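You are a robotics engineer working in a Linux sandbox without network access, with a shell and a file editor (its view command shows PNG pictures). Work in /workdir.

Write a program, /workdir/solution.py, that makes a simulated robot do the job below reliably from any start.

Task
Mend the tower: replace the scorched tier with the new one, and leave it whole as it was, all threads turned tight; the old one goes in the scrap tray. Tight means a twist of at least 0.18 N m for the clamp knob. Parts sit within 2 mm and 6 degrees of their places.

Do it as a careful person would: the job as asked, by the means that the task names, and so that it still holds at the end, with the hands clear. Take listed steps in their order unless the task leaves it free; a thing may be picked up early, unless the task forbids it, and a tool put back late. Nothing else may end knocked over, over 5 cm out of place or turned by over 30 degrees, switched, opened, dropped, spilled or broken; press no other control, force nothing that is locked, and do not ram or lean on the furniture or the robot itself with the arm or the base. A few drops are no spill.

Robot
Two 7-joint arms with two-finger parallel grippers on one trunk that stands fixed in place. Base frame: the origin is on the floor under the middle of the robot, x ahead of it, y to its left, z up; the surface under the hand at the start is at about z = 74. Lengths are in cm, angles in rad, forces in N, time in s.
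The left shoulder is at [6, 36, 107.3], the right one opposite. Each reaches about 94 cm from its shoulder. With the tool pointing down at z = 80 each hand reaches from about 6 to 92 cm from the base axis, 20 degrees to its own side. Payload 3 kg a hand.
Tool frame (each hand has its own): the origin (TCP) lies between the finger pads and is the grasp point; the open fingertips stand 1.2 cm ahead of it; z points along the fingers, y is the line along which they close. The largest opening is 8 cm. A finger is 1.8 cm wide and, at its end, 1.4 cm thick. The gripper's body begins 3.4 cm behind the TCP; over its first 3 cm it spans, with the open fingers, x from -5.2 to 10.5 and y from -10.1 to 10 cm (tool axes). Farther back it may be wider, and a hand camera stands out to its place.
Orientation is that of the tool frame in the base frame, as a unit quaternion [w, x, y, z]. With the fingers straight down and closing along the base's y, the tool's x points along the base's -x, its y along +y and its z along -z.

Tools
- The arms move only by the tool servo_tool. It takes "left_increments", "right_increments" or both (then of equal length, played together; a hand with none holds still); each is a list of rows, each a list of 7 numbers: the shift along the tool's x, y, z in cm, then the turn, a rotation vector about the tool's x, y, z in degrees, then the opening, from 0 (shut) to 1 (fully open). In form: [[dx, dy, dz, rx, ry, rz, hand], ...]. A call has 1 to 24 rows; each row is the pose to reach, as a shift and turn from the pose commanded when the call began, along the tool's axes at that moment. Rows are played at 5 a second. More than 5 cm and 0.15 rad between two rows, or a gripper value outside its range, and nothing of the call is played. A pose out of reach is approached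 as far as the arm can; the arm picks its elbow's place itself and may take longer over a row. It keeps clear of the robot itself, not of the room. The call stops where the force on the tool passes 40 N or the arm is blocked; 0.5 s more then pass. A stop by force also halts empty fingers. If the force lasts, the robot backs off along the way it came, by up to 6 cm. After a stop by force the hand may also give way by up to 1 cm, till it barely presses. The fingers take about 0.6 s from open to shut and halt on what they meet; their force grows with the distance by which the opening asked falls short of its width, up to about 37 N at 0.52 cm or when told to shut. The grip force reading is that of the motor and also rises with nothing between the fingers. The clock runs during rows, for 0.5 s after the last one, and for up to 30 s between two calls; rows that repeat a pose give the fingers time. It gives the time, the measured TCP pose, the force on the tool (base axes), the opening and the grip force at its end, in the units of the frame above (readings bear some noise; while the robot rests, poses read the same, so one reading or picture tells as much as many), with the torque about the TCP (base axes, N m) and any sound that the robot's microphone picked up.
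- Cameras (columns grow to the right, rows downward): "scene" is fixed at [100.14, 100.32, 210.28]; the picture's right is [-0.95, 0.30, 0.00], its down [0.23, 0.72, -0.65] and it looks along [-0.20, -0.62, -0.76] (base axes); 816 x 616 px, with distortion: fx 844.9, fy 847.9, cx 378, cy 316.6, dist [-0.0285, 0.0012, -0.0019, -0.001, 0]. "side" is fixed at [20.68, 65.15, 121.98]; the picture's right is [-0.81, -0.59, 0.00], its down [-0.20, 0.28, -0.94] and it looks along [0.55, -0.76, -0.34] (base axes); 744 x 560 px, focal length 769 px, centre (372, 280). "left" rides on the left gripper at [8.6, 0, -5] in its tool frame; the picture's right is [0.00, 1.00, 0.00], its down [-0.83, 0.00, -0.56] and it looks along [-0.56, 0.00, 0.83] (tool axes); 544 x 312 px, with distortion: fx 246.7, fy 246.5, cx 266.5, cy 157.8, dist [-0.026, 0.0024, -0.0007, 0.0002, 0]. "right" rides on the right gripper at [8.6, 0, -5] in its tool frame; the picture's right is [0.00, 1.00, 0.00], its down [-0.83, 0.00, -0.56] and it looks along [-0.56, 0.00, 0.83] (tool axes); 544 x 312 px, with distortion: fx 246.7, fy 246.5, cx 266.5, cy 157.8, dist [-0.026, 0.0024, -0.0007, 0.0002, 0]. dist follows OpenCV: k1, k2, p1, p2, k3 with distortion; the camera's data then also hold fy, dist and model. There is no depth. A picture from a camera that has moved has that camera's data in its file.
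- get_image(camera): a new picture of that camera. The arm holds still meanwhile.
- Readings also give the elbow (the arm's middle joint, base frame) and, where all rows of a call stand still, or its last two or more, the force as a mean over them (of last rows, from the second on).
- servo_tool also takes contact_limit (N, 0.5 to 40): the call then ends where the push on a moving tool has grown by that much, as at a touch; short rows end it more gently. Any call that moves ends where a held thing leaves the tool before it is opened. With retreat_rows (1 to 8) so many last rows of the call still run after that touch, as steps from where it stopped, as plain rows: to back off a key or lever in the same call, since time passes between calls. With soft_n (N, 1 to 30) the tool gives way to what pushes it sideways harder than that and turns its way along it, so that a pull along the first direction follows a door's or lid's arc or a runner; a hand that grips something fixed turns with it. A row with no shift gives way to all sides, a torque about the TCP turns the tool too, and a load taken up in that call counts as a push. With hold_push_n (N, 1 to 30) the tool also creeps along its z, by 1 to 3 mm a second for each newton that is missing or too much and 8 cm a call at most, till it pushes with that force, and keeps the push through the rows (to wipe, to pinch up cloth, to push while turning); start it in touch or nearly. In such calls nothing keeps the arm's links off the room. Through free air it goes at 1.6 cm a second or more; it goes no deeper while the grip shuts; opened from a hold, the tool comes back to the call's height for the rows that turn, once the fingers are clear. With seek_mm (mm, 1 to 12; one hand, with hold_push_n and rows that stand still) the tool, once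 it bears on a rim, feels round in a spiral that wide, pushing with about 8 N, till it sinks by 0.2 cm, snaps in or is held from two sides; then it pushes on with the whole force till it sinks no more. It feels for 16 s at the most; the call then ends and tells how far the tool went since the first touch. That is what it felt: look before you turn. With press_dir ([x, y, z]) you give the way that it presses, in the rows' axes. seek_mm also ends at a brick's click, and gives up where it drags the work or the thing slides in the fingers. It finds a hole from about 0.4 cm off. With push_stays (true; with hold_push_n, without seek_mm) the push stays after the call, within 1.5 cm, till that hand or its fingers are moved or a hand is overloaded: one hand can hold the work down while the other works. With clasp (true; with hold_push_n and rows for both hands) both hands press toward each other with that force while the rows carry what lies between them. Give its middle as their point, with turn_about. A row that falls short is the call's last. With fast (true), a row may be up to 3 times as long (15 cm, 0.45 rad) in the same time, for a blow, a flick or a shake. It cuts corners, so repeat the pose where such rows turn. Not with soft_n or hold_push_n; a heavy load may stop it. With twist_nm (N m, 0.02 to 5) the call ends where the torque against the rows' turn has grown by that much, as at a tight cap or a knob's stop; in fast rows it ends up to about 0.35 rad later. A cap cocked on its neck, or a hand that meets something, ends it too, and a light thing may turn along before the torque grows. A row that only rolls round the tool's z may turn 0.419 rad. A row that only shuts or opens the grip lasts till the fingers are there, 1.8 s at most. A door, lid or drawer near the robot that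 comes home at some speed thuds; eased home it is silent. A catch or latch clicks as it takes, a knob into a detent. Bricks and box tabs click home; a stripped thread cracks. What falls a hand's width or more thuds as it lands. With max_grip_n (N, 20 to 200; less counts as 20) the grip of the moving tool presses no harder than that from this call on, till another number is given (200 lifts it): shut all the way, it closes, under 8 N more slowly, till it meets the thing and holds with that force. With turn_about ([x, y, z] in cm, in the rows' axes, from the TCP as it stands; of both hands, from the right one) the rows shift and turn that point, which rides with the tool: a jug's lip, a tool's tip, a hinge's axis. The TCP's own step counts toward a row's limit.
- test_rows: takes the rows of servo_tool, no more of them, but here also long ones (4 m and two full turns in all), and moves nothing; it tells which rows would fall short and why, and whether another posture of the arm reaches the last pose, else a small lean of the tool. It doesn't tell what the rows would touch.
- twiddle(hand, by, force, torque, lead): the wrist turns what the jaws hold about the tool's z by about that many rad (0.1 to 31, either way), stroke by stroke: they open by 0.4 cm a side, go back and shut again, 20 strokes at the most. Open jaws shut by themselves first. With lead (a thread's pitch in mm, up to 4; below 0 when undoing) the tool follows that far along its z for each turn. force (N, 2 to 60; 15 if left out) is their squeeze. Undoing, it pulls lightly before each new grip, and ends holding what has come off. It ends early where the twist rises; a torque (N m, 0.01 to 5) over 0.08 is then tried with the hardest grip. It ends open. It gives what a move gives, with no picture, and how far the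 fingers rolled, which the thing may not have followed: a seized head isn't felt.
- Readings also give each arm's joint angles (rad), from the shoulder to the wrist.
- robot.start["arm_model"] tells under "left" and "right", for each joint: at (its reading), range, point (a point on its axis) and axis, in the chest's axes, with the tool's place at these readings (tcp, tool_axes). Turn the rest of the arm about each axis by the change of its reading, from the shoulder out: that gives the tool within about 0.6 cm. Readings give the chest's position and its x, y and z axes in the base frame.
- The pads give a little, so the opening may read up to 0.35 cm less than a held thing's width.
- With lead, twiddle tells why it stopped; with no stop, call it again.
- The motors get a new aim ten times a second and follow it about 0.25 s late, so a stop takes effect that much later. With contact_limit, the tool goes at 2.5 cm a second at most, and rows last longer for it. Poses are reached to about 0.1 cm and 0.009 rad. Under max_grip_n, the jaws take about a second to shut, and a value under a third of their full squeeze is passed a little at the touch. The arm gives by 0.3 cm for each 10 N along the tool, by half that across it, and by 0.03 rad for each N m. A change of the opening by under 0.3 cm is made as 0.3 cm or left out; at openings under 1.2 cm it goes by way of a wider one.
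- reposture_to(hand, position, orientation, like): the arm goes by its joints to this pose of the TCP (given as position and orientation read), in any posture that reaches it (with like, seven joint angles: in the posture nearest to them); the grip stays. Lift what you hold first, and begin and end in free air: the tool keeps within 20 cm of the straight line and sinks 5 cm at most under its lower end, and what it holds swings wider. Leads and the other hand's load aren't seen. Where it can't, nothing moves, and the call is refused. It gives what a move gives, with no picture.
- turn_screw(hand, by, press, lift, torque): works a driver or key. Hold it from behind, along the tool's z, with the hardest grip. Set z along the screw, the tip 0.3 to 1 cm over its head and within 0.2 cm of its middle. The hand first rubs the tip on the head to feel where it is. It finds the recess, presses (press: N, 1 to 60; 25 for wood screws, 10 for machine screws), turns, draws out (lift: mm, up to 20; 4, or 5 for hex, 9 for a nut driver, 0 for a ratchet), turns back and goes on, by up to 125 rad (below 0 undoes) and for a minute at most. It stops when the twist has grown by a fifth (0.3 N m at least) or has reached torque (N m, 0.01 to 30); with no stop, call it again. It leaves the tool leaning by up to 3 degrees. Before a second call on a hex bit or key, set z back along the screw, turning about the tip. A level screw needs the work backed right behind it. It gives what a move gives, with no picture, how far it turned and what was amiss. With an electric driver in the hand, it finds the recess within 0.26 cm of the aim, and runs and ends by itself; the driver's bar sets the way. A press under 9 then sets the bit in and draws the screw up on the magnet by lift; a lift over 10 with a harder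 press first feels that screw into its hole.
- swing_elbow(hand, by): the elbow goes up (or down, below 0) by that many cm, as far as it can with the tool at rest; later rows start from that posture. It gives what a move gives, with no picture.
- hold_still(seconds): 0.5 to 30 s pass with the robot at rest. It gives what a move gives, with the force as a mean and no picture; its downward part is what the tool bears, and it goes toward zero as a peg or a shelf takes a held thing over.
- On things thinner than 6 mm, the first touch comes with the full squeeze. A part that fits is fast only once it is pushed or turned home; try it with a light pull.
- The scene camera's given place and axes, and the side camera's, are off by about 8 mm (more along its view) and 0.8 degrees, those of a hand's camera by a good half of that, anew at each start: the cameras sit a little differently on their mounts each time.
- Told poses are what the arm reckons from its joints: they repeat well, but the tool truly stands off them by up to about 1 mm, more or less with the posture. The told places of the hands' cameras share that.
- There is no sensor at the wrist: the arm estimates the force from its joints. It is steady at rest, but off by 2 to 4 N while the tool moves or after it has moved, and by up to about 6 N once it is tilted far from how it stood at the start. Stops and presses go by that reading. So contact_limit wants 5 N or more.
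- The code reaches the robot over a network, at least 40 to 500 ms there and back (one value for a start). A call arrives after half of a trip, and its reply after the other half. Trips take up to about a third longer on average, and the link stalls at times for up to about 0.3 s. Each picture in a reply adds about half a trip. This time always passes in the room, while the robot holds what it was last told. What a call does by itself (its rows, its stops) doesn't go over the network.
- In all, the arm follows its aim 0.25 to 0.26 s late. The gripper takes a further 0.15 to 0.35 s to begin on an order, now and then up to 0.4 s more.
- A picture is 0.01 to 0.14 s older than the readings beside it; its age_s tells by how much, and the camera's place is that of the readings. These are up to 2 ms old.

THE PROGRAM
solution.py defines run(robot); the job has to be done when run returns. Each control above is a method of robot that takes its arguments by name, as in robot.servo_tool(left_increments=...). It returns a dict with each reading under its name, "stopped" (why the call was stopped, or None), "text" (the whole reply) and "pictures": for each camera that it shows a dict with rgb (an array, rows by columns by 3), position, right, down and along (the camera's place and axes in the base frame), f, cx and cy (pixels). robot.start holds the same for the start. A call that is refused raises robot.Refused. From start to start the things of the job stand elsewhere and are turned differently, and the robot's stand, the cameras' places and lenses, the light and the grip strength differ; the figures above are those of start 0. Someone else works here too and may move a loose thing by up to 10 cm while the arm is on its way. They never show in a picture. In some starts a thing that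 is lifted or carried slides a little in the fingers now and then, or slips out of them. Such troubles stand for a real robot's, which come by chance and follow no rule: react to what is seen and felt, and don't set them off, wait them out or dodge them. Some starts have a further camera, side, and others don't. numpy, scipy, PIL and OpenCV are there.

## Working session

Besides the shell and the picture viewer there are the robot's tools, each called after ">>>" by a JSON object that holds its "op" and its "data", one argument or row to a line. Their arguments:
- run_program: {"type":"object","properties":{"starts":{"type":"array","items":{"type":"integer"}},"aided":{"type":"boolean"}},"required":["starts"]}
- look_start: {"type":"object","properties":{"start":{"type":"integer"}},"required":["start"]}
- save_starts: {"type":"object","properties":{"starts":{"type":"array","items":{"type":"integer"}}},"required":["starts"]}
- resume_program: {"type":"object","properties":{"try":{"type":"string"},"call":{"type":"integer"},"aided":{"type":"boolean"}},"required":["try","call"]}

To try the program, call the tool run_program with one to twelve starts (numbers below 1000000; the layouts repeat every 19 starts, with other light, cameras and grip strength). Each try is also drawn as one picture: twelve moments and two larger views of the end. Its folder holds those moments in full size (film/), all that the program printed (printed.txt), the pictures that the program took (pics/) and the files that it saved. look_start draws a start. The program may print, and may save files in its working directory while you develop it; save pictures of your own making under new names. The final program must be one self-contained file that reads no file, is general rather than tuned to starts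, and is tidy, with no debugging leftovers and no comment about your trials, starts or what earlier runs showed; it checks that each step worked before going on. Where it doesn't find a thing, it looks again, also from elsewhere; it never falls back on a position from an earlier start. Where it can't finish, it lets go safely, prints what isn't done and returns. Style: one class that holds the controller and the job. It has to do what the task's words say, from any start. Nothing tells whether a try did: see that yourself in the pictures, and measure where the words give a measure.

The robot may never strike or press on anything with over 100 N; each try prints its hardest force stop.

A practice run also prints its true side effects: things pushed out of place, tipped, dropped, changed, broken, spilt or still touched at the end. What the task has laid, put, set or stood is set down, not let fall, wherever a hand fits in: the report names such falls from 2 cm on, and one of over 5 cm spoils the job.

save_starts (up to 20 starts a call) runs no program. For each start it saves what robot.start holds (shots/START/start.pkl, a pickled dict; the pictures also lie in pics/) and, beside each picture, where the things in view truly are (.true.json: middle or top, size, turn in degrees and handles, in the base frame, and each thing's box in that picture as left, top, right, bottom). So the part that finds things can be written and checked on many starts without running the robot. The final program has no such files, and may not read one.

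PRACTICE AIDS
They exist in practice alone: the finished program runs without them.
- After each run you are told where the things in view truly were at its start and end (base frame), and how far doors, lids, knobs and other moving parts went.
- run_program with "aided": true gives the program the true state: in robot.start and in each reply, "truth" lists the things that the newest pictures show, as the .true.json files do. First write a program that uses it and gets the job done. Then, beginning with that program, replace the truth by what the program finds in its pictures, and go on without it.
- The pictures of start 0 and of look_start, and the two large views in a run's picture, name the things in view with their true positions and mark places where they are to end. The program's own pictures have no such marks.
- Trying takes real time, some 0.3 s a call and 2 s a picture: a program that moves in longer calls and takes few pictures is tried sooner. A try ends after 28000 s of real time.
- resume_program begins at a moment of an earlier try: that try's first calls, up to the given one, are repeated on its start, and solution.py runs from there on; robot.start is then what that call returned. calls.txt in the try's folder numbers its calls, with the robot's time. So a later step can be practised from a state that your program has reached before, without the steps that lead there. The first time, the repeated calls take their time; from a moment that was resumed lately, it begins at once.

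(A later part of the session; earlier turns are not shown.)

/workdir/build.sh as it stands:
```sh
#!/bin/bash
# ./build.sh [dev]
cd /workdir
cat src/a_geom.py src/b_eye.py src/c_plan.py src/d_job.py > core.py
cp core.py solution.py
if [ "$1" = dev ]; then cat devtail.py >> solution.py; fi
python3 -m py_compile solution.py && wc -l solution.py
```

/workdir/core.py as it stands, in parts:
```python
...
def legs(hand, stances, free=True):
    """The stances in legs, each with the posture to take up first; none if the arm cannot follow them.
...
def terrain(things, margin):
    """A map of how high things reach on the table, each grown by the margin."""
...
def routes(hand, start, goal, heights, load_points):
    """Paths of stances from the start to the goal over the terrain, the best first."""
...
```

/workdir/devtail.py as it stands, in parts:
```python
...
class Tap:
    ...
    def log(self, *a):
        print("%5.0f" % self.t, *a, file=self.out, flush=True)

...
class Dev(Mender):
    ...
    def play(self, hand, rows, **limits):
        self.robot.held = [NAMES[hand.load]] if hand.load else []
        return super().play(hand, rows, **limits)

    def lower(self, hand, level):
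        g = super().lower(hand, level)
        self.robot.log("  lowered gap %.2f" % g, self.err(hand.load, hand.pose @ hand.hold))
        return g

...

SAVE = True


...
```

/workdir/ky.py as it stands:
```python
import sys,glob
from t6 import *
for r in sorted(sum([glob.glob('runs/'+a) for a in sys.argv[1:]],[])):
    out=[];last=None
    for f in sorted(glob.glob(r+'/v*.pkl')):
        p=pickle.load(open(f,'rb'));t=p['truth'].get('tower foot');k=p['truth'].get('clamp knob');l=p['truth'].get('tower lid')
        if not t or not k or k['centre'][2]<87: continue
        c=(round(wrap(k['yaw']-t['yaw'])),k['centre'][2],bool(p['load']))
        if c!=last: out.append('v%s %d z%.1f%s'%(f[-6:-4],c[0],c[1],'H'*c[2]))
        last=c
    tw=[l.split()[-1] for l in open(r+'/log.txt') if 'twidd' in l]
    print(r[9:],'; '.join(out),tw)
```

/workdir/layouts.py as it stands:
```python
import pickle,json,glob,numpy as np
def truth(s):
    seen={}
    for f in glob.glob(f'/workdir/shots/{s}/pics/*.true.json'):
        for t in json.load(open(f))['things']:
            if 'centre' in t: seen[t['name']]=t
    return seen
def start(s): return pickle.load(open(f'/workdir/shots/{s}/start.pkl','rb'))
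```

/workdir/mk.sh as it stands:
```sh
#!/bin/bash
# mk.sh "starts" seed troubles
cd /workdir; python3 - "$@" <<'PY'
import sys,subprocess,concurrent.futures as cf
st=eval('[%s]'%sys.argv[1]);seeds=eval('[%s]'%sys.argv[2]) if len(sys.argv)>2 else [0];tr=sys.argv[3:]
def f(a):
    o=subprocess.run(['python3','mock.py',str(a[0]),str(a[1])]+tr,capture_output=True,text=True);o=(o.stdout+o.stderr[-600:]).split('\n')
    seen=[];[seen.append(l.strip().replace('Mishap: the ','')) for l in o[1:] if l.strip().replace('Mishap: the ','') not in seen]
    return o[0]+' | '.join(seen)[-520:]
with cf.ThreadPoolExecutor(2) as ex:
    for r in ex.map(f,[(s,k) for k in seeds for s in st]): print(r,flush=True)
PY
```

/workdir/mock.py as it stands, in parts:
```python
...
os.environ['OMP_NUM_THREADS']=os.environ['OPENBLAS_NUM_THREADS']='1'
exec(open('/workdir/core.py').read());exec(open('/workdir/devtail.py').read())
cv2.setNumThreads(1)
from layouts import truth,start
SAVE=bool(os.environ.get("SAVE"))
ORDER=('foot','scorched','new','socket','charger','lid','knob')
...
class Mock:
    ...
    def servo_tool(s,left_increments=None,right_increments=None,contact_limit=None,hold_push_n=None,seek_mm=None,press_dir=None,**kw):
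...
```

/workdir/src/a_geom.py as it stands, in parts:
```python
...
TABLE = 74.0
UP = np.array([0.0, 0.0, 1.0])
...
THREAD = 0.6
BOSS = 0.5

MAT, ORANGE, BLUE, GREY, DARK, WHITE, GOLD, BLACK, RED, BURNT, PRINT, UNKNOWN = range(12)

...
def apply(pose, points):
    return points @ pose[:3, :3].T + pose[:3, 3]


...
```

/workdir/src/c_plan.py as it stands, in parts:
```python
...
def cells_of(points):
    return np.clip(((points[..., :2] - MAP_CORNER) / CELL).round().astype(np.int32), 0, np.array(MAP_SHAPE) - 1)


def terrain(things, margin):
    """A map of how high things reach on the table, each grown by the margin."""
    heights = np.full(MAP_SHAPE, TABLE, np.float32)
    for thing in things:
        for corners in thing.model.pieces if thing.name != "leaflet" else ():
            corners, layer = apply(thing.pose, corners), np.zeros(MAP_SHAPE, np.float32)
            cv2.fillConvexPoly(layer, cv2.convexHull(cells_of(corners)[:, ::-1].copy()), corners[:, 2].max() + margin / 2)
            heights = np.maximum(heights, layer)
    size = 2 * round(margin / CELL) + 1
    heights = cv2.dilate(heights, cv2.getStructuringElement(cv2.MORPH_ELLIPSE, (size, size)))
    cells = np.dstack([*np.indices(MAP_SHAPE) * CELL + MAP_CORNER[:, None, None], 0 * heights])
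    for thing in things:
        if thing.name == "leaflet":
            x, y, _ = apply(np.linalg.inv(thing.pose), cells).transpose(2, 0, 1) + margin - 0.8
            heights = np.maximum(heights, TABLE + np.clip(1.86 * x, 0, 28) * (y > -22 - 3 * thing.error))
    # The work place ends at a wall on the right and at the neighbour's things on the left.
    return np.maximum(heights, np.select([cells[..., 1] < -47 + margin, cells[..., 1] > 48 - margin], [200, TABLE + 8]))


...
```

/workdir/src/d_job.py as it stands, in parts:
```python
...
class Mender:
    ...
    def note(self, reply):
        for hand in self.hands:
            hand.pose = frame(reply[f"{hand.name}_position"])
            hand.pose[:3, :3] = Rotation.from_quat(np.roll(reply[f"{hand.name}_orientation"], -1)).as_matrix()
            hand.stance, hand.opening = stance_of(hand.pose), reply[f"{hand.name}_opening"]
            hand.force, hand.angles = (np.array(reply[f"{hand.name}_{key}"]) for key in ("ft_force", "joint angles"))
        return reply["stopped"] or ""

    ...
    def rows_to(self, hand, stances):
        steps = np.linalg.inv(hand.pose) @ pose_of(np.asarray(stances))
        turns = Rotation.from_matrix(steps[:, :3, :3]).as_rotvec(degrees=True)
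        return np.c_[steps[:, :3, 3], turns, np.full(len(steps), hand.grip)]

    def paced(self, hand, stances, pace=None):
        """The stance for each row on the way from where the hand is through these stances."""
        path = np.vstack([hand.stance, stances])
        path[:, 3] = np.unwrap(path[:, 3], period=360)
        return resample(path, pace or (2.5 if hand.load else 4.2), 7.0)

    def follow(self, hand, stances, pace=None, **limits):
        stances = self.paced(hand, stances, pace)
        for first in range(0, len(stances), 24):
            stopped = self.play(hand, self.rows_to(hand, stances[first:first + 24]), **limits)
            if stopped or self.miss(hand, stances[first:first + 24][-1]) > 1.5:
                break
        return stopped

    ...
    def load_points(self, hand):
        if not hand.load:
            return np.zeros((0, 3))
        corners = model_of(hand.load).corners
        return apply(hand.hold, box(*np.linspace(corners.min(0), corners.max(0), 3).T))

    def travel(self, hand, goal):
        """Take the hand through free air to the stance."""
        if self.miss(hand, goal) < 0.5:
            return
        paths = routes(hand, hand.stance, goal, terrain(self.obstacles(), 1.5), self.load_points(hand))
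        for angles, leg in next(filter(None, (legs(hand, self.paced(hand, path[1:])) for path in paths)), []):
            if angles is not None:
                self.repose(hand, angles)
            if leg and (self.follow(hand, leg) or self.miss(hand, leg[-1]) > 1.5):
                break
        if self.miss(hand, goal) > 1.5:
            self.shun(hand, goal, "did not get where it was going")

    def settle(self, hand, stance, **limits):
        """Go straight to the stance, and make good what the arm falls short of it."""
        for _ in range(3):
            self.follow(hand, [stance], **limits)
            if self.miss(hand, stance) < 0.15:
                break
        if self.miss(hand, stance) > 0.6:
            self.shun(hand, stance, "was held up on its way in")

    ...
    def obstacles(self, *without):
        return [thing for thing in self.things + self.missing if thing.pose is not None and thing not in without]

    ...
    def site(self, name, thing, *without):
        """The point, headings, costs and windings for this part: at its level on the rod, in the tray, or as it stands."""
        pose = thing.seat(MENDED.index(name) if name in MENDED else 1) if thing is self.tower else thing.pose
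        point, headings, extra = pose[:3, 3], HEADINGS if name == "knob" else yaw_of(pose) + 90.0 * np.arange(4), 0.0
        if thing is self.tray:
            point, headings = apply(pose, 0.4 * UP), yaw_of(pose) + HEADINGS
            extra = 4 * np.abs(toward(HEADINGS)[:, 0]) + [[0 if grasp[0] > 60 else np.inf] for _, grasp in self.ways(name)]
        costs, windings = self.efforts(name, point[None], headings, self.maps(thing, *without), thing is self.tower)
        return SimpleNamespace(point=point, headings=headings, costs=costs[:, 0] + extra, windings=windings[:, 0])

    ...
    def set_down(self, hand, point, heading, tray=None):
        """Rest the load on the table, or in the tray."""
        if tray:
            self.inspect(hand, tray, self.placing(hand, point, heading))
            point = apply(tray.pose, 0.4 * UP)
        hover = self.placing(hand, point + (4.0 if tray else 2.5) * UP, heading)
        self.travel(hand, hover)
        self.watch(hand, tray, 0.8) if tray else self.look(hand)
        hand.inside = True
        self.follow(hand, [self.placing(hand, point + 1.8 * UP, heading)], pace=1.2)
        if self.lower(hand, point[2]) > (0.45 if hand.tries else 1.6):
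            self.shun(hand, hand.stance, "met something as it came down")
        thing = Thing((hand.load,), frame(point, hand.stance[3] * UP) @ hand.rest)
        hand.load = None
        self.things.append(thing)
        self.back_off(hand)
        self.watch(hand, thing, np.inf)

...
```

```bash
cd /workdir && pkill -f mock.py; grep -v "   #" mk/0_1/log.txt | grep -A22 "slipped" | head -60 | cut -c1-330; echo; grep -v "   #" mk/1_1/log.txt | grep -A12 "slipped" | head -30 | cut -c1-330
```

```text
  208 MISHAP the scorched part slipped out of the right hand
  208 STEP call 117 ['fo'] ['new', 'knob', 'lid', 'charger', 'socket'] cpu 32 real 31
  223  identify v039 ['foot [-0.   -0.   -0.01] y-0 e0.2', 'tray [-0.02  0.07 -0.  ] y0 e0.2', 'new [-0.06 -0.04  0.  ] y0 e0.1', 'leaf [-0.09  0.04 -0.  ] y0 e0.2', 'knob [-0.12 -0.05 -0.  ] y-23 e0.2', 'lid [-0.07 -0.05 -0.  ] y-0 e0.2', 'char [-0.    0.01 -0.  ] y0 e0.2', 'sock [ 0. -0. -0.] y-0 e0.2', 'scor [ 0.02 -0.06 -0. 
  223 STEP call 123 ['fo'] ['new', 'knob', 'lid', 'charger', 'socket', 'scorched'] cpu 42 real 41
  223  pick scorched right [ 66.48 -30.57  76.9  325.54 125.  ] tilt 0
  234   look v040 [ 66. -31.  82. -34. 125.] | foot [-0.   -0.   -0.01] y-0 n254 s1.00 e0.36; tray [-0.02  0.07 -0.  ] y0 n33 s1.00 e0.72; new [-0.06 -0.04  0.  ] y0 n66 s0.94 e0.35; lid [-0.07 -0.05 -0.  ] y-0 n56 s0.95 e0.95; char [-0.    0.01 -0.  ] y0 n111 s0.91 e1.10; sock [ 0. -0. -0.] y-0 n119 s0.92 e0.74; scor [-0.    0.
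  234 MISHAP the right hand did not get where it was going
  234 STEP call 128 ['fo'] ['new', 'knob', 'lid', 'charger', 'socket', 'scorched'] cpu 42 real 42
  234  pick scorched right [ 66.36 -30.43  76.8  145.56  80.5 ] tilt -90
  244   look v041 [ 68. -31.  87. 146.  80.] | tray [-0.02  0.07 -0.  ] y0 n144 s1.00 e0.16*; new [-0.06 -0.04  0.  ] y0 n27 s1.00 e0.16; scor [-0.01  0.   -0.  ] y0 tilt89/90 n107 s1.00 e0.13*
  246   look v042 [ 67. -31.  81. 145.  80.] | tray [-0.02  0.07 -0.  ] y0 n69 s1.00 e0.15*; new [-0.06 -0.04  0.  ] y0 n20 s1.00 e0.13; scor [-0.    0.01 -0.  ] y1 tilt89/90 n112 s1.00 e0.12*
  250   look v043 [ 66. -30.  80. 146.  80.] | HOLD n29 s1.00 d[-0.01  0.   -0.02] r[-0.   0.4  0. ] scor [ 0.  0. -0.] y1 tilt90/90; tray [-0.02  0.07 -0.  ] y0 n24 s1.00 e0.22; new [-0.04 -0.03  0.  ] y0 n51 s1.00 e0.11*
  250 STEP call 138 ['fo'] ['new', 'knob', 'lid', 'charger', 'socket'] cpu 43 real 43
  252 MISHAP the scorched part slipped out of the right hand
  252 STEP call 139 ['fo'] ['new', 'knob', 'lid', 'charger', 'socket'] cpu 44 real 43
  267  identify v046 ['foot [-0.   -0.   -0.01] y-0 e0.2', 'tray [-0.02  0.07 -0.  ] y0 e0.2', 'new [-0.04 -0.03  0.  ] y0 e0.1', 'leaf [-0.09  0.04 -0.  ] y0 e0.2', 'knob [-0.12 -0.05 -0.  ] y-23 e0.2', 'lid [-0.07 -0.05 -0.  ] y-0 e0.2', 'char [-0.    0.01 -0.  ] y0 e0.2', 'sock [ 0. -0. -0.] y-0 e0.2', 'scor [-0.02 -0.01 -0. 
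  267 STEP call 145 ['fo'] ['new', 'knob', 'lid', 'charger', 'socket', 'scorched'] cpu 55 real 54
  267 MISHAP the scorched part lies out of the hands' reach
  267 STEP call 145 ['fo'] ['new', 'knob', 'lid', 'charger', 'socket'] cpu 55 real 54
  284  identify v049 ['foot [-0.   -0.   -0.01] y-0 e0.2', 'tray [-0.02  0.07 -0.  ] y0 e0.2', 'new [-0.04 -0.03  0.  ] y0 e0.1', 'leaf [-0.09  0.04 -0.  ] y0 e0.2', 'knob [-0.12 -0.05 -0.  ] y-23 e0.2', 'lid [-0.07 -0.05 -0.  ] y-0 e0.2', 'char [-0.    0.01 -0.  ] y0 e0.2', 'sock [ 0. -0. -0.] y-0 e0.2', 'scor [-0.01 -0.   -0. 
  284 STEP call 152 ['fo'] ['new', 'knob', 'lid', 'charger', 'socket', 'scorched'] cpu 66 real 66
  284 MISHAP the scorched part lies out of the hands' reach
  284 STEP call 152 ['fo'] ['new', 'knob', 'lid', 'charger', 'socket'] cpu 66 real 66
  301  identify v052 ['foot [-0.   -0.   -0.01] y-0 e0.2', 'tray [-0.02  0.07 -0.  ] y0 e0.2', 'new [-0.04 -0.03  0.  ] y0 e0.1', 'leaf [-0.09  0.04 -0.  ] y0 e0.2', 'knob [-0.12 -0.05 -0.  ] y-23 e0.2', 'lid [-0.07 -0.05 -0.  ] y-0 e0.2', 'char [-0.    0.01 -0.  ] y0 e0.2', 'sock [ 0. -0. -0.] y-0 e0.2', 'scor [-0. -0. -0.] y1 
  301 STEP call 159 ['fo'] ['new', 'knob', 'lid', 'charger', 'socket', 'scorched'] cpu 78 real 78
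  301 MISHAP the scorched part lies out of the hands' reach
  301 STEP call 159 ['fo'] ['new', 'knob', 'lid', 'charger', 'socket'] cpu 78 real 78
  317  identify v055 ['foot [-0.   -0.   -0.01] y-0 e0.2', 'tray [-0.02  0.07 -0.  ] y0 e0.2', 'new [-0.04 -0.03  0.  ] y0 e0.1', 'leaf [-0.09  0.04 -0.  ] y0 e0.2', 'knob [-0.12 -0.05 -0.  ] y-23 e0.2', 'lid [-0.07 -0.05 -0.  ] y-0 e0.2', 'char [-0.    0.01 -0.  ] y0 e0.2', 'sock [ 0. -0. -0.] y-0 e0.2', 'scor [-0.01  0.   -0. 
  317 STEP call 166 ['fo'] ['new', 'knob', 'lid', 'charger', 'socket', 'scorched'] cpu 89 real 89
  317 MISHAP the scorched part lies out of the hands' reach
  317 STEP call 166 ['fo'] ['new', 'knob', 'lid', 'charger', 'socket'] cpu 89 real 89
  334  identify v058 ['foot [-0.   -0.   -0.01] y-0 e0.2', 'tray [-0.02  0.07 -0.  ] y0 e0.2', 'new [-0.04 -0.03  0.  ] y0 e0.1', 'leaf [-0.09  0.04 -0.  ] y0 e0.2', 'knob [-0.12 -0.05 -0.  ] y-23 e0.2', 'lid [-0.07 -0.05 -0.  ] y-0 e0.2', 'char [-0.    0.01 -0.  ] y0 e0.2', 'sock [ 0. -0. -0.] y-0 e0.2', 'scor [-0.  0. -0.] y1 
  334 STEP call 173 ['fo'] ['new', 'knob', 'lid', 'charger', 'socket', 'scorched'] cpu 100 real 101
  334 MISHAP the scorched part lies out of the hands' reach
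  334 STEP call 173 ['fo'] ['new', 'knob', 'lid', 'charger', 'socket'] cpu 100 real 101
  351  identify v061 ['foot [-0.   -0.   -0.01] y-0 e0.2', 'tray [-0.02  0.07 -0.  ] y0 e0.2', 'new [-0.04 -0.03  0.  ] y0 e0.1', 'leaf [-0.09  0.04 -0.  ] y0 e0.2', 'knob [-0.12 -0.05 -0.  ] y-23 e0.2', 'lid [-0.07 -0.05 -0.  ] y-0 e0.2', 'char [-0.    0.01 -0.  ] y0 e0.2', 'sock [ 0. -0. -0.] y-0 e0.2', 'scor [-0.01  0.   -0. 

   81 MISHAP the knob part slipped out of the left hand
   81 STEP call 29 ['fo', 'sc', 'so', 'ch', 'li'] ['new'] cpu 12 real 11
  102  identify v011 ['foot [ 0.   -0.01  0.  ] y-0 e0.1', 'leaf [-0.39 -0.23  0.  ] y0 e1.4', 'tray [0.12 0.02 0.  ] y0 e0.3', 'new [-0.29 -0.28  0.  ] y1 e1.3', 'knob [ 0.01 -0.   -0.  ] y0 tilt66/66 e0.1L'] missing []
  102 STEP call 38 ['fo', 'sc', 'so', 'ch', 'li'] ['new', 'knob'] cpu 18 real 18
  102 MISHAP the knob part lies out of the hands' reach
  102 STEP call 38 ['fo', 'sc', 'so', 'ch', 'li'] ['new'] cpu 19 real 18
  118  identify v014 ['foot [ 0.   -0.01  0.  ] y-0 e0.1', 'leaf [-0.39 -0.23  0.  ] y0 e1.4', 'tray [0.12 0.02 0.  ] y0 e0.3', 'new [-0.29 -0.28  0.  ] y1 e1.3', 'knob [ 0. -0. -0.] y0 tilt66/66 e0.1'] missing []
  118 STEP call 45 ['fo', 'sc', 'so', 'ch', 'li'] ['new', 'knob'] cpu 25 real 24
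  118 MISHAP the knob part lies out of the hands' reach
  118 STEP call 45 ['fo', 'sc', 'so', 'ch', 'li'] ['new'] cpu 25 real 24
  135  identify v017 ['foot [ 0.   -0.01  0.  ] y-0 e0.1', 'leaf [-0.39 -0.23  0.  ] y0 e1.4', 'tray [0.12 0.02 0.  ] y0 e0.3', 'new [-0.29 -0.28  0.  ] y1 e1.3', 'knob [-0. -0. -0.] y0 tilt66/66 e0.1'] missing []
  135 STEP call 52 ['fo', 'sc', 'so', 'ch', 'li'] ['new', 'knob'] cpu 31 real 30
  135 MISHAP the knob part lies out of the hands' reach
```

```bash
cd /workdir && python3 - <<'E'
s=open('devtail.py').read()
s=s.replace('''    def lower(self, hand, level):
        g =''','''    def travel(self, hand, goal):
        if DROP and hand.load and hand.tries:
            rng = self.__dict__.setdefault("rng", np.random.default_rng(int(abs(sum(self.robot.start["left_position"])) * 100)))
            done = self.__dict__.setdefault("dropped", [])
            if hand.load not in done and len(done) < DROP and rng.random() < (0.7 if hand.load == "knob" else 0.4):
                done.append(hand.load)
                path = routes(hand, hand.stance, goal, terrain(self.obstacles(), 1.5), self.load_points(hand))[0]
                path = self.paced(hand, path[1:])
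                k = len(path) if rng.random() < 0.4 else max(1, int(len(path) * rng.uniform(0.2, 1)))
                if legs(hand, path[:k], free=False):
                    if k > 20:
                        self.follow(hand, path[:k - 10])
                    rows = self.rows_to(hand, path[k - 10 if k > 20 else 0:min(k + 2, len(path))])
                    rows[-3:, 6] = min(1, hand.grip + 0.17)
                    self.robot.log("  DROP", hand.load, path[k - 1])
                    self.note(self.robot.servo_tool(**{hand.name + "_increments": rows.tolist()}))
                    self.play(hand, [[0, 0, 0, 0, 0, 0, hand.grip]] * 4)
        return super().travel(hand, goal)

    def lower(self, hand, level):
        g =''')
s=s.replace("SAVE = True","SAVE = True\nDROP = 3")
open('devtail.py','w').write(s)
s=open('mock.py').read()
s=s.replace('SAVE=bool(os.environ.get("SAVE"))','SAVE=bool(os.environ.get("SAVE"));DROP=int(os.environ.get("DROP",0))')
open('mock.py','w').write(s)
E
./build.sh dev; DROP=3 timeout 300 python3 mock.py 6 0 | cut -c1-600; grep -E "DROP|MISHAP" mk/6_0/log.txt
```

```text
1626 solution.py
6 0 FAIL [(214, 'FALL scorched 4.8')] 
   Mishap: the scorched part slipped out of the right hand.
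   Mishap: there is no way to move the scorched part.
   Mishap: there is no way to move the scorched part.
   Mishap: there is no way to move the scorched part.
   Mishap: there is no way to move the scorched part.
   Mishap: there is no way to move the scorched part.
   Mishap: there is no way to move the scorched part.
   Mishap: there is no way to move the scorched part.
   Not done: the scorched tier is not in the tray; the tower is not put together with the new tier; the knob is not tight.
   robot 242 s, real 46 s, calls 129
  212   DROP scorched [ 70.16 -16.64  83.82 179.88  90.  ]
  216 MISHAP the scorched part slipped out of the right hand
  237 MISHAP there is no way to move the scorched part
  237 MISHAP there is no way to move the scorched part
  237 MISHAP there is no way to move the scorched part
  237 MISHAP there is no way to move the scorched part
  237 MISHAP there is no way to move the scorched part
  237 MISHAP there is no way to move the scorched part
  237 MISHAP there is no way to move the scorched part
```

```bash
cd /workdir && python3 - <<'E'
s=open('src/c_plan.py').read()
s=s.replace('''            cv2.fillConvexPoly(layer, cv2.convexHull(cells_of(corners)[:, ::-1].copy()), corners[:, 2].max() + margin / 2)
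''','''            rim, top = cv2.convexHull(cells_of(corners)[:, ::-1].copy()), corners[:, 2].max() + margin / 2
            cv2.fillConvexPoly(layer, rim, TABLE + TRAY_FLOOR if thing.name == "tray" else top)
            cv2.polylines(layer, [rim], True, top)
''')
open('src/c_plan.py','w').write(s)
s=open('src/a_geom.py').read()
s=s.replace("BOSS = 0.5\n","BOSS = 0.5\nTRAY_FLOOR = 0.4\n")
open('src/a_geom.py','w').write(s)
s=open('src/d_job.py').read()
s=s.replace("apply(pose, 0.4 * UP)","apply(pose, TRAY_FLOOR * UP)").replace("apply(tray.pose, 0.4 * UP)","apply(tray.pose, TRAY_FLOOR * UP)")
open('src/d_job.py','w').write(s)
E
./build.sh dev; DROP=3 timeout 500 ./mk.sh 6,7,8,9 0 | cut -c1-600; grep -E "DROP|MISHAP" mk/6_0/log.txt
```

```text
1629 solution.py
6 0 OK  [(214, 'FALL scorched 4.8'), (307, 'HIT tray by right hand'), (340, 'FALL new 3.0'), (417, 'FALL socket 14.3'), (444, 'HIT foot by left load'), (444, 'HIT new by left load'), (445, 'HIT foot by left load'), (445, 'HIT new by left load'), (445, 'HIT foot by left load'), (445, 'HIT new by left load')] scorched part slipped out of the right hand. | scorched part cannot be made out. | new part slipped out of the right hand. | socket part slipped out of the left hand. | The tower is mended. | robot 646 s, real 127 s, calls 348 | 
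7 0 OK  [(82, 'FALL knob 7.6'), (118, 'FALL lid 9.2'), (199, 'FALL scorched 5.4')] knob part slipped out of the left hand. | lid part slipped out of the left hand. | scorched part slipped out of the left hand. | The tower is mended. | robot 516 s, real 80 s, calls 261 | 
8 0 OK  [(82, 'FALL knob 7.8'), (140, 'FALL charger 5.3'), (195, 'FALL socket 10.7'), (321, 'HIT foot by right load'), (351, 'HIT knob by left load')] knob part slipped out of the left hand. | charger part slipped out of the left hand. | socket part slipped out of the right hand. | The tower is mended. | robot 521 s, real 84 s, calls 269 | 
9 0 FAIL [(83, 'FALL knob 15.3'), (131, 'FALL lid 14.0'), (377, 'FALL charger 11.1')] out of the hands' reach. | knob part lies out of the hands' reach. | lid part slipped out of the left hand. | lid part lies out of the hands' reach. | charger part slipped out of the left hand. | Mishap: there is no way to move the charger part. | Not done: the tower is not put together with the new tier; the knob is not tight. | robot 401 s, real 90 s, calls 218 | 
  212   DROP scorched [ 70.16 -16.64  83.82 179.88  90.  ]
  216 MISHAP the scorched part slipped out of the right hand
  247 MISHAP the scorched part cannot be made out
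  271 MISHAP the scorched part cannot be made out
  338   DROP new [65.41  3.51 79.7  99.32 30.02]
  342 MISHAP the new part slipped out of the right hand
  415   DROP socket [53.55 11.06 92.71 19.98 29.98]
  419 MISHAP the socket part slipped out of the left hand
```

>>> {"op": "run_program", "data": {
  "starts": [43,44,45,47,48,49,52,54],
  "aided": true
}}

```text
start 43: the program ran to its end; ended at 753 s after 371 calls; force stops 0; side effects: none; picture: runs/024_start43/film.png
truly, at the start (base frame, cm): tower foot middle [65.4, 2.2, 81.0], turned -102.0 degrees; new tier middle [62.5, -11.3, 76.0], turned -139.0 degrees; socket tier middle [65.4, 2.2, 81.6], turned -102.0 degrees; charger tier middle [65.4, 2.2, 84.6], turned -102.0 degrees; tower lid middle [65.4, 2.2, 86.2], turned -102.0 degrees; clamp knob middle [65.4, 2.2, 88.1], turned -102.0 degrees; scorched tier middle [65.4, 2.2, 78.0], turned -102.0 degrees; scrap tray top [79.5, -16.0, 74.4], turned -90.0 degrees; tower leaflet middle [98.2, 18.2, 87.3], turned -96.0 degrees; scrap tray middle [79.5, -16.0, 75.2], turned -90.0 degrees
truly, at the end (base frame, cm): tower foot middle [65.7, 2.2, 81.0], turned -107.0 degrees; new tier middle [65.6, 2.2, 78.0], turned 164.0 degrees; socket tier middle [65.7, 2.2, 81.6], turned -17.0 degrees; charger tier middle [65.7, 2.2, 84.6], turned -107.0 degrees; tower lid middle [65.7, 2.3, 86.2], turned -106.0 degrees; clamp knob middle [65.7, 2.2, 88.1], turned -41.0 degrees; scorched tier middle [79.6, -16.0, 76.4], turned -180.0 degrees; scrap tray top [79.5, -16.0, 74.4], turned -90.0 degrees
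Mishap: the charger part slipped out of the left hand.
Mishap: the scorched part slipped out of the right hand.
Mishap: the socket part slipped out of the right hand.
Mishap: the socket part cannot be made out.
Mishap: the socket part has been moved.
Mishap: the socket part has been moved.
The tower is mended.
robot 753 s, real 1439 s, calls 371

start 44: the program ran to its end; ended at 656 s after 284 calls; force stops 0; side effects: none; picture: runs/024_start44/film.png
truly, at the start (base frame, cm): tower foot middle [54.5, 11.4, 81.0], turned -70.0 degrees; new tier middle [70.6, 5.9, 76.0], turned 92.0 degrees; socket tier middle [54.5, 11.4, 81.6], turned -70.0 degrees; charger tier middle [54.5, 11.4, 84.6], turned -70.0 degrees; tower lid middle [54.5, 11.4, 86.2], turned -70.0 degrees; clamp knob middle [54.5, 11.4, 88.1], turned -70.0 degrees; scorched tier middle [54.5, 11.4, 78.0], turned -70.0 degrees; scrap tray top [74.5, -16.0, 74.4], turned -90.0 degrees; thin pin middle [62.0, 61.0, 77.7], turned -90.0 degrees; scrap tray middle [74.5, -16.0, 75.2], turned -90.0 degrees; thin pin middle [62.0, 64.0, 77.7], turned -90.0 degrees; clamp ring middle [73.5, 58.8, 75.0], turned -90.0 degrees; thick earth pin middle [62.0, 67.0, 77.7], turned -90.0 degrees; tower leaflet middle [88.7, 15.3, 87.3], turned -86.0 degrees; pin holder middle [62.0, 67.0, 75.4], turned -90.0 degrees; cable seal middle [73.5, 64.0, 75.3], turned -90.0 degrees
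truly, at the end (base frame, cm): tower foot middle [54.7, 11.5, 81.0], turned -72.0 degrees; new tier middle [54.8, 11.5, 78.0], turned 109.0 degrees; socket tier middle [54.8, 11.4, 81.6], turned -71.0 degrees; charger tier middle [54.8, 11.4, 84.6], turned -71.0 degrees; tower lid middle [54.8, 11.4, 86.2], turned -70.0 degrees; clamp knob middle [54.7, 11.5, 88.1], turned -16.0 degrees; scorched tier middle [74.6, -15.9, 76.4], turned 0.0 degrees; scrap tray top [74.5, -16.0, 74.4], turned -90.0 degrees
Mishap: the lid part slipped out of the right hand.
Mishap: the socket part slipped out of the left hand.
Mishap: the scorched part slipped out of the right hand.
The tower is mended.
robot 656 s, real 1490 s, calls 284

start 45: the program ran to its end; ended at 2376 s after 1097 calls; force stops 0; side effects: none; picture: runs/024_start45/film.png
truly, at the start (base frame, cm): tower foot middle [66.2, 12.4, 81.0], turned -168.0 degrees; new tier middle [69.2, -17.7, 76.0], turned 173.0 degrees; socket tier middle [66.2, 12.4, 81.6], turned -168.0 degrees; charger tier middle [66.2, 12.4, 84.6], turned -168.0 degrees; tower lid middle [66.2, 12.4, 86.2], turned -168.0 degrees; clamp knob middle [66.2, 12.4, 88.1], turned -168.0 degrees; scorched tier middle [66.2, 12.4, 78.0], turned -168.0 degrees; scrap tray top [81.8, -11.9, 74.4], turned 83.0 degrees; scrap tray middle [81.8, -11.9, 75.2], turned 83.0 degrees
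truly, at the end (base frame, cm): 
Mishap: the knob part slipped out of the left hand.
Mishap: the lid part slipped out of the left hand.
Mishap: the socket part slipped out of the left hand.
Mishap: the lid part does not go down the rod.
Mishap: the lid part does not go down the rod.
Mishap: the lid part does not go down the rod.
Mishap: the lid part does not go down the rod.
Mishap: the lid part does not go down the rod.
Mishap: the lid part does not go down the rod.
Mishap: the lid part does not go down the rod.
Mishap: the lid part slipped out of the left hand.
Mishap: the lid part does not go down the rod.
Mishap: the lid part does not go down the rod.
Mishap: the lid part does not go down the rod.
Mishap: the lid part does not go down the rod.
Mishap: the lid part does not go down the rod.
Mishap: the lid part does not go down the rod.
Mishap: the lid part does not go down the rod.
Mishap: the lid part does not go down the rod.
Mishap: the lid part does not go down the rod.
Mishap: the lid part does not go down the rod.
Mishap: the lid part does not go down the rod.
Mishap: the lid part does not go down the rod.
Mishap: the lid part does not go down the rod.
Not done: the tower is not put together with the new tier; the knob is not tight.
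robot 2376 s, real 6818 s, calls 1097

start 47: the program ran to its end; ended at 725 s after 299 calls; force stops 0; side effects: none; picture: runs/024_start47/film.png
truly, at the start (base frame, cm): tower foot middle [57.7, 13.4, 81.0], turned -129.0 degrees; new tier middle [43.0, 2.7, 76.0], turned 171.0 degrees; socket tier middle [57.7, 13.4, 81.6], turned -129.0 degrees; charger tier middle [57.7, 13.4, 84.6], turned -129.0 degrees; tower lid middle [57.7, 13.4, 86.2], turned -129.0 degrees; clamp knob middle [57.7, 13.4, 88.1], turned -129.0 degrees; scorched tier middle [57.7, 13.4, 78.0], turned -129.0 degrees; scrap tray top [65.0, -13.5, 74.4], turned -130.0 degrees; thin pin middle [57.0, 61.0, 77.7], turned -90.0 degrees; thin pin middle [57.0, 64.0, 77.7], turned -90.0 degrees; thick earth pin middle [57.0, 67.0, 77.7], turned -90.0 degrees; clamp ring middle [68.5, 58.8, 75.0], turned -90.0 degrees; scrap tray middle [65.0, -13.5, 75.2], turned -130.0 degrees; thin pin middle [57.0, 70.0, 77.7], turned -90.0 degrees; pin holder middle [57.0, 67.0, 75.4], turned -90.0 degrees; cable seal middle [68.5, 64.0, 75.3], turned -90.0 degrees
truly, at the end (base frame, cm): tower foot middle [57.8, 13.6, 81.0], turned -134.0 degrees; new tier middle [57.9, 13.6, 78.0], turned 136.0 degrees; socket tier middle [57.9, 13.7, 81.6], turned -134.0 degrees; charger tier middle [57.8, 13.7, 84.6], turned -134.0 degrees; tower lid middle [57.8, 13.7, 86.2], turned -134.0 degrees; clamp knob middle [57.8, 13.6, 88.1], turned -64.0 degrees; scorched tier middle [65.0, -13.5, 76.4], turned -129.0 degrees; scrap tray top [65.0, -13.5, 74.4], turned -130.0 degrees
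Mishap: the knob part slipped out of the right hand.
Mishap: the lid part slipped out of the left hand.
Mishap: the charger part slipped out of the left hand.
The tower is mended.
robot 725 s, real 1355 s, calls 299

start 48: the program ran to its end; ended at 603 s after 289 calls; force stops 0; side effects: none; picture: runs/024_start48/film.png
truly, at the start (base frame, cm): tower foot middle [63.2, 11.1, 81.0], turned -49.0 degrees; new tier middle [62.4, -8.9, 76.0], turned -133.0 degrees; socket tier middle [63.2, 11.1, 81.6], turned -49.0 degrees; charger tier middle [63.2, 11.1, 84.6], turned -49.0 degrees; tower lid middle [63.2, 11.1, 86.2], turned -49.0 degrees; clamp knob middle [63.2, 11.1, 88.1], turned -49.0 degrees; scorched tier middle [63.2, 11.1, 78.0], turned -49.0 degrees; scrap tray top [74.5, -16.0, 74.4], turned -90.0 degrees; scrap tray middle [74.5, -16.0, 75.2], turned -90.0 degrees
truly, at the end (base frame, cm): tower foot middle [63.1, 11.4, 81.0], turned -51.0 degrees; new tier middle [63.1, 11.5, 78.0], turned -141.0 degrees; socket tier middle [63.1, 11.5, 81.6], turned -52.0 degrees; charger tier middle [63.1, 11.5, 84.6], turned -52.0 degrees; tower lid middle [63.1, 11.5, 86.2], turned -52.0 degrees; clamp knob middle [63.1, 11.4, 88.1], turned 3.0 degrees; scorched tier middle [75.8, -16.8, 76.4], turned -91.0 degrees; scrap tray top [74.5, -16.0, 74.4], turned -90.0 degrees
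Mishap: the knob part slipped out of the left hand.
Mishap: the charger part slipped out of the right hand.
Mishap: the scorched part slipped out of the right hand.
The tower is mended.
robot 603 s, real 1212 s, calls 289

start 49: the program ran to its end; ended at 699 s after 331 calls; force stops 0; side effects: none; picture: runs/024_start49/film.png
truly, at the start (base frame, cm): tower foot middle [62.6, 11.9, 81.0], turned -77.0 degrees; new tier middle [70.8, -2.3, 76.0], turned -94.0 degrees; socket tier middle [62.6, 11.9, 81.6], turned -77.0 degrees; charger tier middle [62.6, 11.9, 84.6], turned -77.0 degrees; tower lid middle [62.6, 11.9, 86.2], turned -77.0 degrees; clamp knob middle [62.6, 11.9, 88.1], turned -77.0 degrees; scorched tier middle [62.6, 11.9, 78.0], turned -77.0 degrees; scrap tray top [79.5, -16.0, 74.4], turned -90.0 degrees; scrap tray middle [79.5, -16.0, 75.2], turned -90.0 degrees
truly, at the end (base frame, cm): tower foot middle [62.6, 12.4, 81.0], turned -74.0 degrees; new tier middle [62.6, 12.4, 78.0], turned -75.0 degrees; socket tier middle [62.7, 12.4, 81.6], turned -75.0 degrees; charger tier middle [62.7, 12.4, 84.6], turned -75.0 degrees; tower lid middle [62.7, 12.4, 86.2], turned -76.0 degrees; clamp knob middle [62.6, 12.4, 88.1], turned -20.0 degrees; scorched tier middle [79.4, -15.7, 76.4], turned -90.0 degrees; scrap tray top [79.5, -16.0, 74.4], turned -90.0 degrees
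Mishap: the knob part slipped out of the left hand.
Mishap: the scorched part slipped out of the left hand.
Mishap: the new part slipped out of the left hand.
The tower is mended.
robot 699 s, real 1374 s, calls 331

start 52: the program ran to its end; ended at 678 s after 335 calls; force stops 0; side effects: none; picture: runs/024_start52/film.png
truly, at the start (base frame, cm): tower foot middle [61.2, 14.1, 81.0], turned -126.0 degrees; new tier middle [57.4, -9.1, 76.0], turned 48.0 degrees; socket tier middle [61.2, 14.1, 81.6], turned -126.0 degrees; charger tier middle [61.2, 14.1, 84.6], turned -126.0 degrees; tower lid middle [61.2, 14.1, 86.2], turned -126.0 degrees; clamp knob middle [61.2, 14.1, 88.1], turned -126.0 degrees; scorched tier middle [61.2, 14.1, 78.0], turned -126.0 degrees; scrap tray top [69.5, -16.0, 74.4], turned -90.0 degrees; scrap tray middle [69.5, -16.0, 75.2], turned -90.0 degrees; thin pin middle [57.0, 61.0, 77.7], turned -90.0 degrees; thin pin middle [57.0, 64.0, 77.7], turned -90.0 degrees; clamp ring middle [68.5, 58.8, 75.0], turned -90.0 degrees; thick earth pin middle [57.0, 67.0, 77.7], turned -90.0 degrees; cable seal middle [68.5, 64.0, 75.3], turned -90.0 degrees; thin pin middle [57.0, 70.0, 77.7], turned -90.0 degrees; pin holder middle [57.0, 67.0, 75.4], turned -90.0 degrees
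truly, at the end (base frame, cm): tower foot middle [61.2, 14.1, 81.0], turned -127.0 degrees; new tier middle [61.3, 14.1, 78.0], turned 53.0 degrees; socket tier middle [61.3, 14.0, 81.6], turned -127.0 degrees; charger tier middle [61.3, 14.1, 84.6], turned -127.0 degrees; tower lid middle [61.3, 14.1, 86.2], turned -127.0 degrees; clamp knob middle [61.2, 14.1, 88.1], turned -152.0 degrees; scorched tier middle [69.6, -16.1, 76.4], turned -90.0 degrees; scrap tray top [69.5, -16.0, 74.4], turned -90.0 degrees
Mishap: the knob part slipped out of the left hand.
Mishap: the lid part slipped out of the left hand.
Mishap: the scorched part slipped out of the left hand.
The tower is mended.
robot 678 s, real 1351 s, calls 335

start 54: the program ran to its end; ended at 738 s after 327 calls; force stops 0; side effects: tw burnt was dropped, not set down; picture: runs/024_start54/film.png
truly, at the start (base frame, cm): tower foot middle [72.1, 7.1, 81.0], turned -56.0 degrees; new tier middle [65.2, -15.4, 76.0], turned 15.0 degrees; socket tier middle [72.1, 7.1, 81.6], turned -56.0 degrees; charger tier middle [72.1, 7.1, 84.6], turned -56.0 degrees; tower lid middle [72.1, 7.1, 86.2], turned -56.0 degrees; clamp knob middle [72.1, 7.1, 88.1], turned -56.0 degrees; scorched tier middle [72.1, 7.1, 78.0], turned -56.0 degrees; scrap tray top [79.5, -21.0, 74.4], turned -90.0 degrees; scrap tray middle [79.5, -21.0, 75.2], turned -90.0 degrees
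truly, at the end (base frame, cm): tower foot middle [72.1, 6.8, 81.0], turned -58.0 degrees; new tier middle [72.1, 6.8, 78.0], turned 32.0 degrees; socket tier middle [72.0, 6.9, 81.6], turned -58.0 degrees; charger tier middle [72.0, 6.9, 84.6], turned -58.0 degrees; tower lid middle [72.0, 6.9, 86.2], turned -58.0 degrees; clamp knob middle [72.1, 6.8, 88.1], turned -20.0 degrees; scorched tier middle [78.8, -19.3, 76.4], turned -87.0 degrees; scrap tray top [79.5, -21.0, 74.4], turned -90.0 degrees
Mishap: the charger part slipped out of the left hand.
Mishap: the socket part slipped out of the left hand.
Mishap: the scorched part slipped out of the right hand.
Mishap: the scorched part slipped out of the right hand.
Mishap: the new part slipped out of the left hand.
The tower is mended.
robot 738 s, real 1411 s, calls 327
```

```bash
cd /workdir; python3 ky.py '024*' | sed -E 's/v01.*H; //'; for s in 43 44 45 47 48 49 52 54; do echo "== $s"; grep -E "DROP|identify|MISHAP" runs/024_start$s/log.txt | python3 -c "
import sys,re
name=None
for n,l in enumerate(sys.stdin):
    if n>22: break
    if 'DROP' in l: name=l.split()[2][:4];print(l.strip(),end=' -> ')
    elif 'identify' in l and name:
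        m=[x for x in re.findall(r\"'([^']*)'\",l.split('missing')[0]) if x.startswith(name)];print(l.split()[2],m)
"; done
```

```text
start43 v96 125 z88.7; v01 66 z88.1 ['2.758', '0.035']
start44 v74 116 z88.7; v78 56 z88.1 ['7.994', '7.994', '0.297', '0.017']
start45 v01 0 z88.1; v08 110 z90.4H []
start47 v77 132 z88.7; v81 70 z88.1 ['6.842', '0.035']
start48 v71 128 z88.7; v75 54 z88.1 ['2.758', '0.035']
start49 v89 120 z88.7; v93 54 z88.1 ['7.54', '0.017']
start52 v87 40 z88.7; v91 -25 z88.1 ['6.667', '0.017']
start54 v88 100 z88.7; v92 38 z88.1 ['7.383', '0.017']
== 43
157   DROP charger [ 52.9   -8.24  78.65 165.42  89.81] -> v024 ['char [0.12 0.08 0.05] y-0 e0.1']
226   DROP scorched [ 74.23 -28.82  79.58 -41.36  29.65] -> v035 ['scor [0.01 0.04 0.05] y-0 e0.1']
336   DROP socket [61.71  2.85 91.4  -8.7  29.99] -> v054 ['sock [-0.48  0.08 -0.  ] y26 tilt89/90 e0.1']
v060 ['sock [ 0.08 -0.06 -0.  ] y26 tilt90/90 e0.1']
== 44
131   DROP lid [ 46.    23.96  77.95 -90.    89.81] -> v019 ['lid [0.09 0.18 0.05] y-0 e0.1']
202   DROP socket [47.5   2.97 86.04 16.6  30.01] -> v030 ['sock [0.07 0.04 0.05] y-0 e0.1']
253   DROP scorched [ 55.93 -24.25  79.23 165.    30.14] -> v036 ['scor [0.13 0.03 0.05] y1 e0.1']
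== 45
94   DROP knob [73.27 20.71 87.31 -3.56 90.  ] -> v011 ['knob [-0.15 -0.04 -0.  ] y45 e0.1']
140   DROP lid [ 65.1    4.51  88.64 111.98  89.88] -> v017 ['lid [-0.13 -0.04 -0.13] y-0 tilt160/19 e0.1L']
328   DROP socket [ 54.73  22.01  79.27 -75.    30.26] -> v050 ['sock [-10.67   8.16  -5.55] y5 e0.1']
v135 []
== 47
100   DROP knob [ 47.69  19.92  81.31 161.77  89.89] -> v011 ['knob [ 0.09 -0.04 -0.  ] y3 e0.1']
172   DROP lid [64.12 17.36 88.57 48.19 89.97] -> v020 ['lid [ 0.05  0.08 -0.2 ] y1 tilt19/19 e0.1L']
254   DROP charger [ 70.     5.99  78.64 105.    90.27] -> v031 ['char [ 0.1  -0.    0.05] y0 e0.1']
== 48
89   DROP knob [70.29 16.09 86.34 17.28 90.11] -> v011 ['knob [-0.14  0.09  0.  ] y4 e0.1']
174   DROP charger [  49.45   20.68   79.61 -135.05   90.14] -> v025 ['char [ 0.05 -0.11  0.05] y1 e0.1']
282   DROP scorched [  75.19  -17.02   79.74 -180.22   89.88] -> v041 ['scor [-0.07 -0.16  0.1 ] y1 e0.1L']
== 49
95   DROP knob [76.03 18.   78.5   0.   89.78] -> v011 ['knob [-0.04  0.03 -0.  ] y43 e0.1']
221   DROP scorched [ 63.07  -4.05  84.93 -74.7   30.24] -> v032 ['scor [-0.05  0.02  0.07] y2 tilt16/17 e0.1L']
337   DROP new [58.69  3.09 79.69 10.16 29.95] -> v052 ['new [-0.05  0.09  0.01] y-0 tilt18/19 e0.1L']
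== 52
90   DROP knob [68.01 21.73 83.54 20.23 89.87] -> v011 ['knob [-0.01 -0.12 -0.  ] y22 tilt179/180 e0.1']
212   DROP lid [69.98 23.98 78.03 45.   89.58] -> v030 ['lid [-0.01 -0.11 -0.08] y0 tilt3/0 e0.1L']
331   DROP scorched [  52.51  -27.85   79.23 -105.52   30.04] -> v051 ['scor [ 0.05 -0.14  0.05] y-0 e0.1']
== 54
145   DROP charger [ 54.99 -11.98  78.56 120.    90.18] -> v021 ['char [-0.06 -0.09  0.05] y0 e0.1']
193   DROP socket [58.52 12.41 81.06 31.34 30.21] -> v027 ['sock [-0.03 -0.14  0.05] y1 e0.1']
v041 ['sock [-0.03 -0.14  0.05] y1 e0.2']
320   DROP scorched [  79.68  -21.31   87.6  -179.86   89.95] -> v047 ['scor [-0.06 -0.07 -0.34] y-0 e0.1']
v053 ['scor [-0.06 -0.07 -0.34] y-0 e0.1']
```

```bash
cd /workdir && ls runs | tail -22 | tr '\n' ' '; for r in runs/020* runs/021* runs/022*; do echo "== $r"; head -c 1500 $r/printed.txt; done
```

```text
019_start30 019_start33 019_start34 019_start35 019_start37 020_start22 021_start22 022_start22 023_start20 023_start23 023_start31 023_start32 023_start40 023_start41 024_start43 024_start44 024_start45 024_start47 024_start48 024_start49 024_start52 024_start54 == runs/020_start22
0 {} [54.77, 0.65, 88.89] [4.3, -0.1, 1.3] 0.03 2.88 38.1  [([54.9, 0.8, 81.0], -121.0), ([54.9, 0.8, 88.1], -51.0)]
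9 {} [54.66, 0.67, 88.87] [0.0, 0.0, -0.3] 0.24 2.88 38.0  [([54.8, 0.8, 81.0], -122.0), ([54.8, 0.8, 88.1], -59.0)]
9 {} [54.77, 0.79, 88.84] [3.4, 7.8, 3.0] -0.05 2.88 37.8  [([55.0, 0.9, 81.0], -127.0), ([55.0, 0.9, 88.1], -67.0)]
9 {} [54.74, 0.69, 88.84] [1.3, 2.9, 0.6] 0.28 2.85 38.0  [([54.9, 0.7, 81.0], -130.0), ([54.9, 0.7, 88.1], -75.0)]
9 {} [54.67, 0.72, 88.84] [0.6, 1.5, 0.3] 0.3 2.85 38.5  [([54.9, 0.7, 81.0], -132.0), ([54.9, 0.7, 88.1], -78.0)]
0 {} [54.77, 0.68, 88.86] [2.1, 2.0, 0.5] 0.06 3.88 0.1  [([55.0, 0.8, 81.0], -133.0), ([55.0, 0.8, 88.1], -78.0)]
-36 {} [54.79, 0.72, 88.87] [0.3, 1.2, 0.3] -0.1 3.88 0.0  [([55.0, 0.8, 81.0], -133.0), ([55.0, 0.8, 88.1], -78.0)]
0 {} [54.83, 0.66, 88.91] [4.9, -0.3, 0.4] -0.16 2.85 38.3  [([55.0, 0.8, 81.0], -133.0), ([55.0, 0.8, 88.1], -78.0)]
0 {'hold_push_n': 10} [54.83, 0.66, 88.9] [-0.4, 3.6, 11.4] -0.11 2.85 38.4  [([55.0, 0.8, 81.0], -133.0), ([55.0, 0.8, 88.1], -78.0)]
9 {'hold_push_n': 10} [54.82, 0.65, 88.82] [3.9, 1.0, 5.4] 0.22 2.88 38.6  [([55.0, 0.8, 81.0], -133.0), ([55.0, 0.8, 88.1], -79.0)]
9 {'hold_push_n': 10} [54.78, 0.66, 88.77] [-0.2, 3.2, 11.4] 0.4 2.85 38.6  [([55.0, 0.8, 81.0], -133.0), ([55.0, 0.8, 88.1], -83.0)]
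9 {'hold_push_n': 10} [54.8, 0.69, 88.72] [-0.1, 2.1, 7.5] 0.19 2.88 39.2  [([55.0, 0.8, 81.0], -133.0), ([55.0, 0.8, 88.1], -83.0)]
-9 {'hold_push_n': 10} [54.82, 0.== runs/021_start22
start foot -121 rel 70
undone foot -119 rel 128
free [0.1, 0.26, 0.06, 0.06, 0.1, -0.02, 0.08, 0.06] 0.0875
s 0.06 f 4.5 T [-0.1, 0.04, 0.02, 0.09, -0.01, 0.18] 0.07 5.0 foot -119 rel 111
s 0.12 f 7.2 T [0.24, -0.01, 0.06, 0.04, 0.03, 0.08] 0.05 7.8 foot -120 rel 94
s 0.2 f 12.3 T [0.14, 0.11, 0.1, -0.05, 0.12, -0.02] 0.04 12.7 foot -121 rel 78
s 0.3 f 15.0 T [0.16, 0.08, 0.01, 0.3, 0.34, 0.27] 0.23 18.2 foot -122 rel 69
s 0.4 f 22.5 T [0.19, 0.15, 0.3, 0.2, 0.07, 0.13] 0.18 22.4 foot -122 rel 64
s 0.55 f 30.5 T [0.14, 0.31, 0.23, 0.21, 0.46, 0.15] 0.26 30.9 foot -125 rel 57
tq 0.12 foot -125 rel 57 -> foot -125 rel 58 0.0 the torque asked for -> foot -125 rel 58 0.0
tq 0.18 foot -123 rel 114 -> foot -123 rel 91 0.314 the torque asked for -> foot -123 rel 82 0.017
tq 0.22 foot -123 rel 142 -> foot -123 rel 84 0.82 the torque asked for -> foot -123 rel 80 0.035
tq 0.27 foot -123 rel 140 -> foot -123 rel 66 1.815 the torque asked for -> foot -123 rel 66 0.035
tq 0.33 foot -123 rel 125 -> foot -123 rel 64 2.496  -> foot -123 rel 63 0.995
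time: 813.2
left_position: [54.72, 0.73, 88.67]
left_orientation: [-0.002, 1.0, 0.027, -0.001]
left_ft_force: [1.9, 2.0, 0.5]
left_mean force: [1.82, 0.34, 0.33]
left_torque: [-0.09, 0.1, -0.08]
left_opening: 4.53
left_finger_force: 0.1
left_joint angles: [0.543, 0.408, 0.087, 2.021, -0.054, 0.719, -2.424]
left_elbow: [22.79, 25.01, 132.98]
right_position: [52.01, -33.08, 115.88]
right_orientation: [0.001, -0.609, 0.793, 0.0]
right_ft_force: [-1== runs/022_start22
start foot -121 rel 0
undo s 0.12 7.1 6.8 -0.04 foot -121 rel 27
undo s 0.2 11.4 11.3 -0.13 foot -121 rel 57
undo s 0.3 18.5 18.9 0.12 foot -121 rel 87
undo s 0.4 23.3 22.6 -0.12 foot -121 rel 117
undo s 0.55 30.8 31.0 -0.08 foot -121 rel 147
undo s 0.75 38.2 38.6 -0.04 foot -121 rel 177
tq 0.18 foot -121 rel -17 3.264 the torque asked for
tq 0.22 foot -121 rel -28 0.035 the torque asked for
tq 0.27 foot -121 rel -35 0.035 the torque asked for
tq 0.3 foot -122 rel -31 2.339 the torque asked for
hard+press 37.7 0.41 [55.05, 0.59, 88.75] foot -122 rel -55
hard+press 38.2 0.55 [55.07, 0.62, 88.27] foot -122 rel -69
hard+press 38.9 0.45 [55.05, 0.6, 88.07] foot -128 rel -86
shut 39.3 0.6 foot -136 rel -101
```

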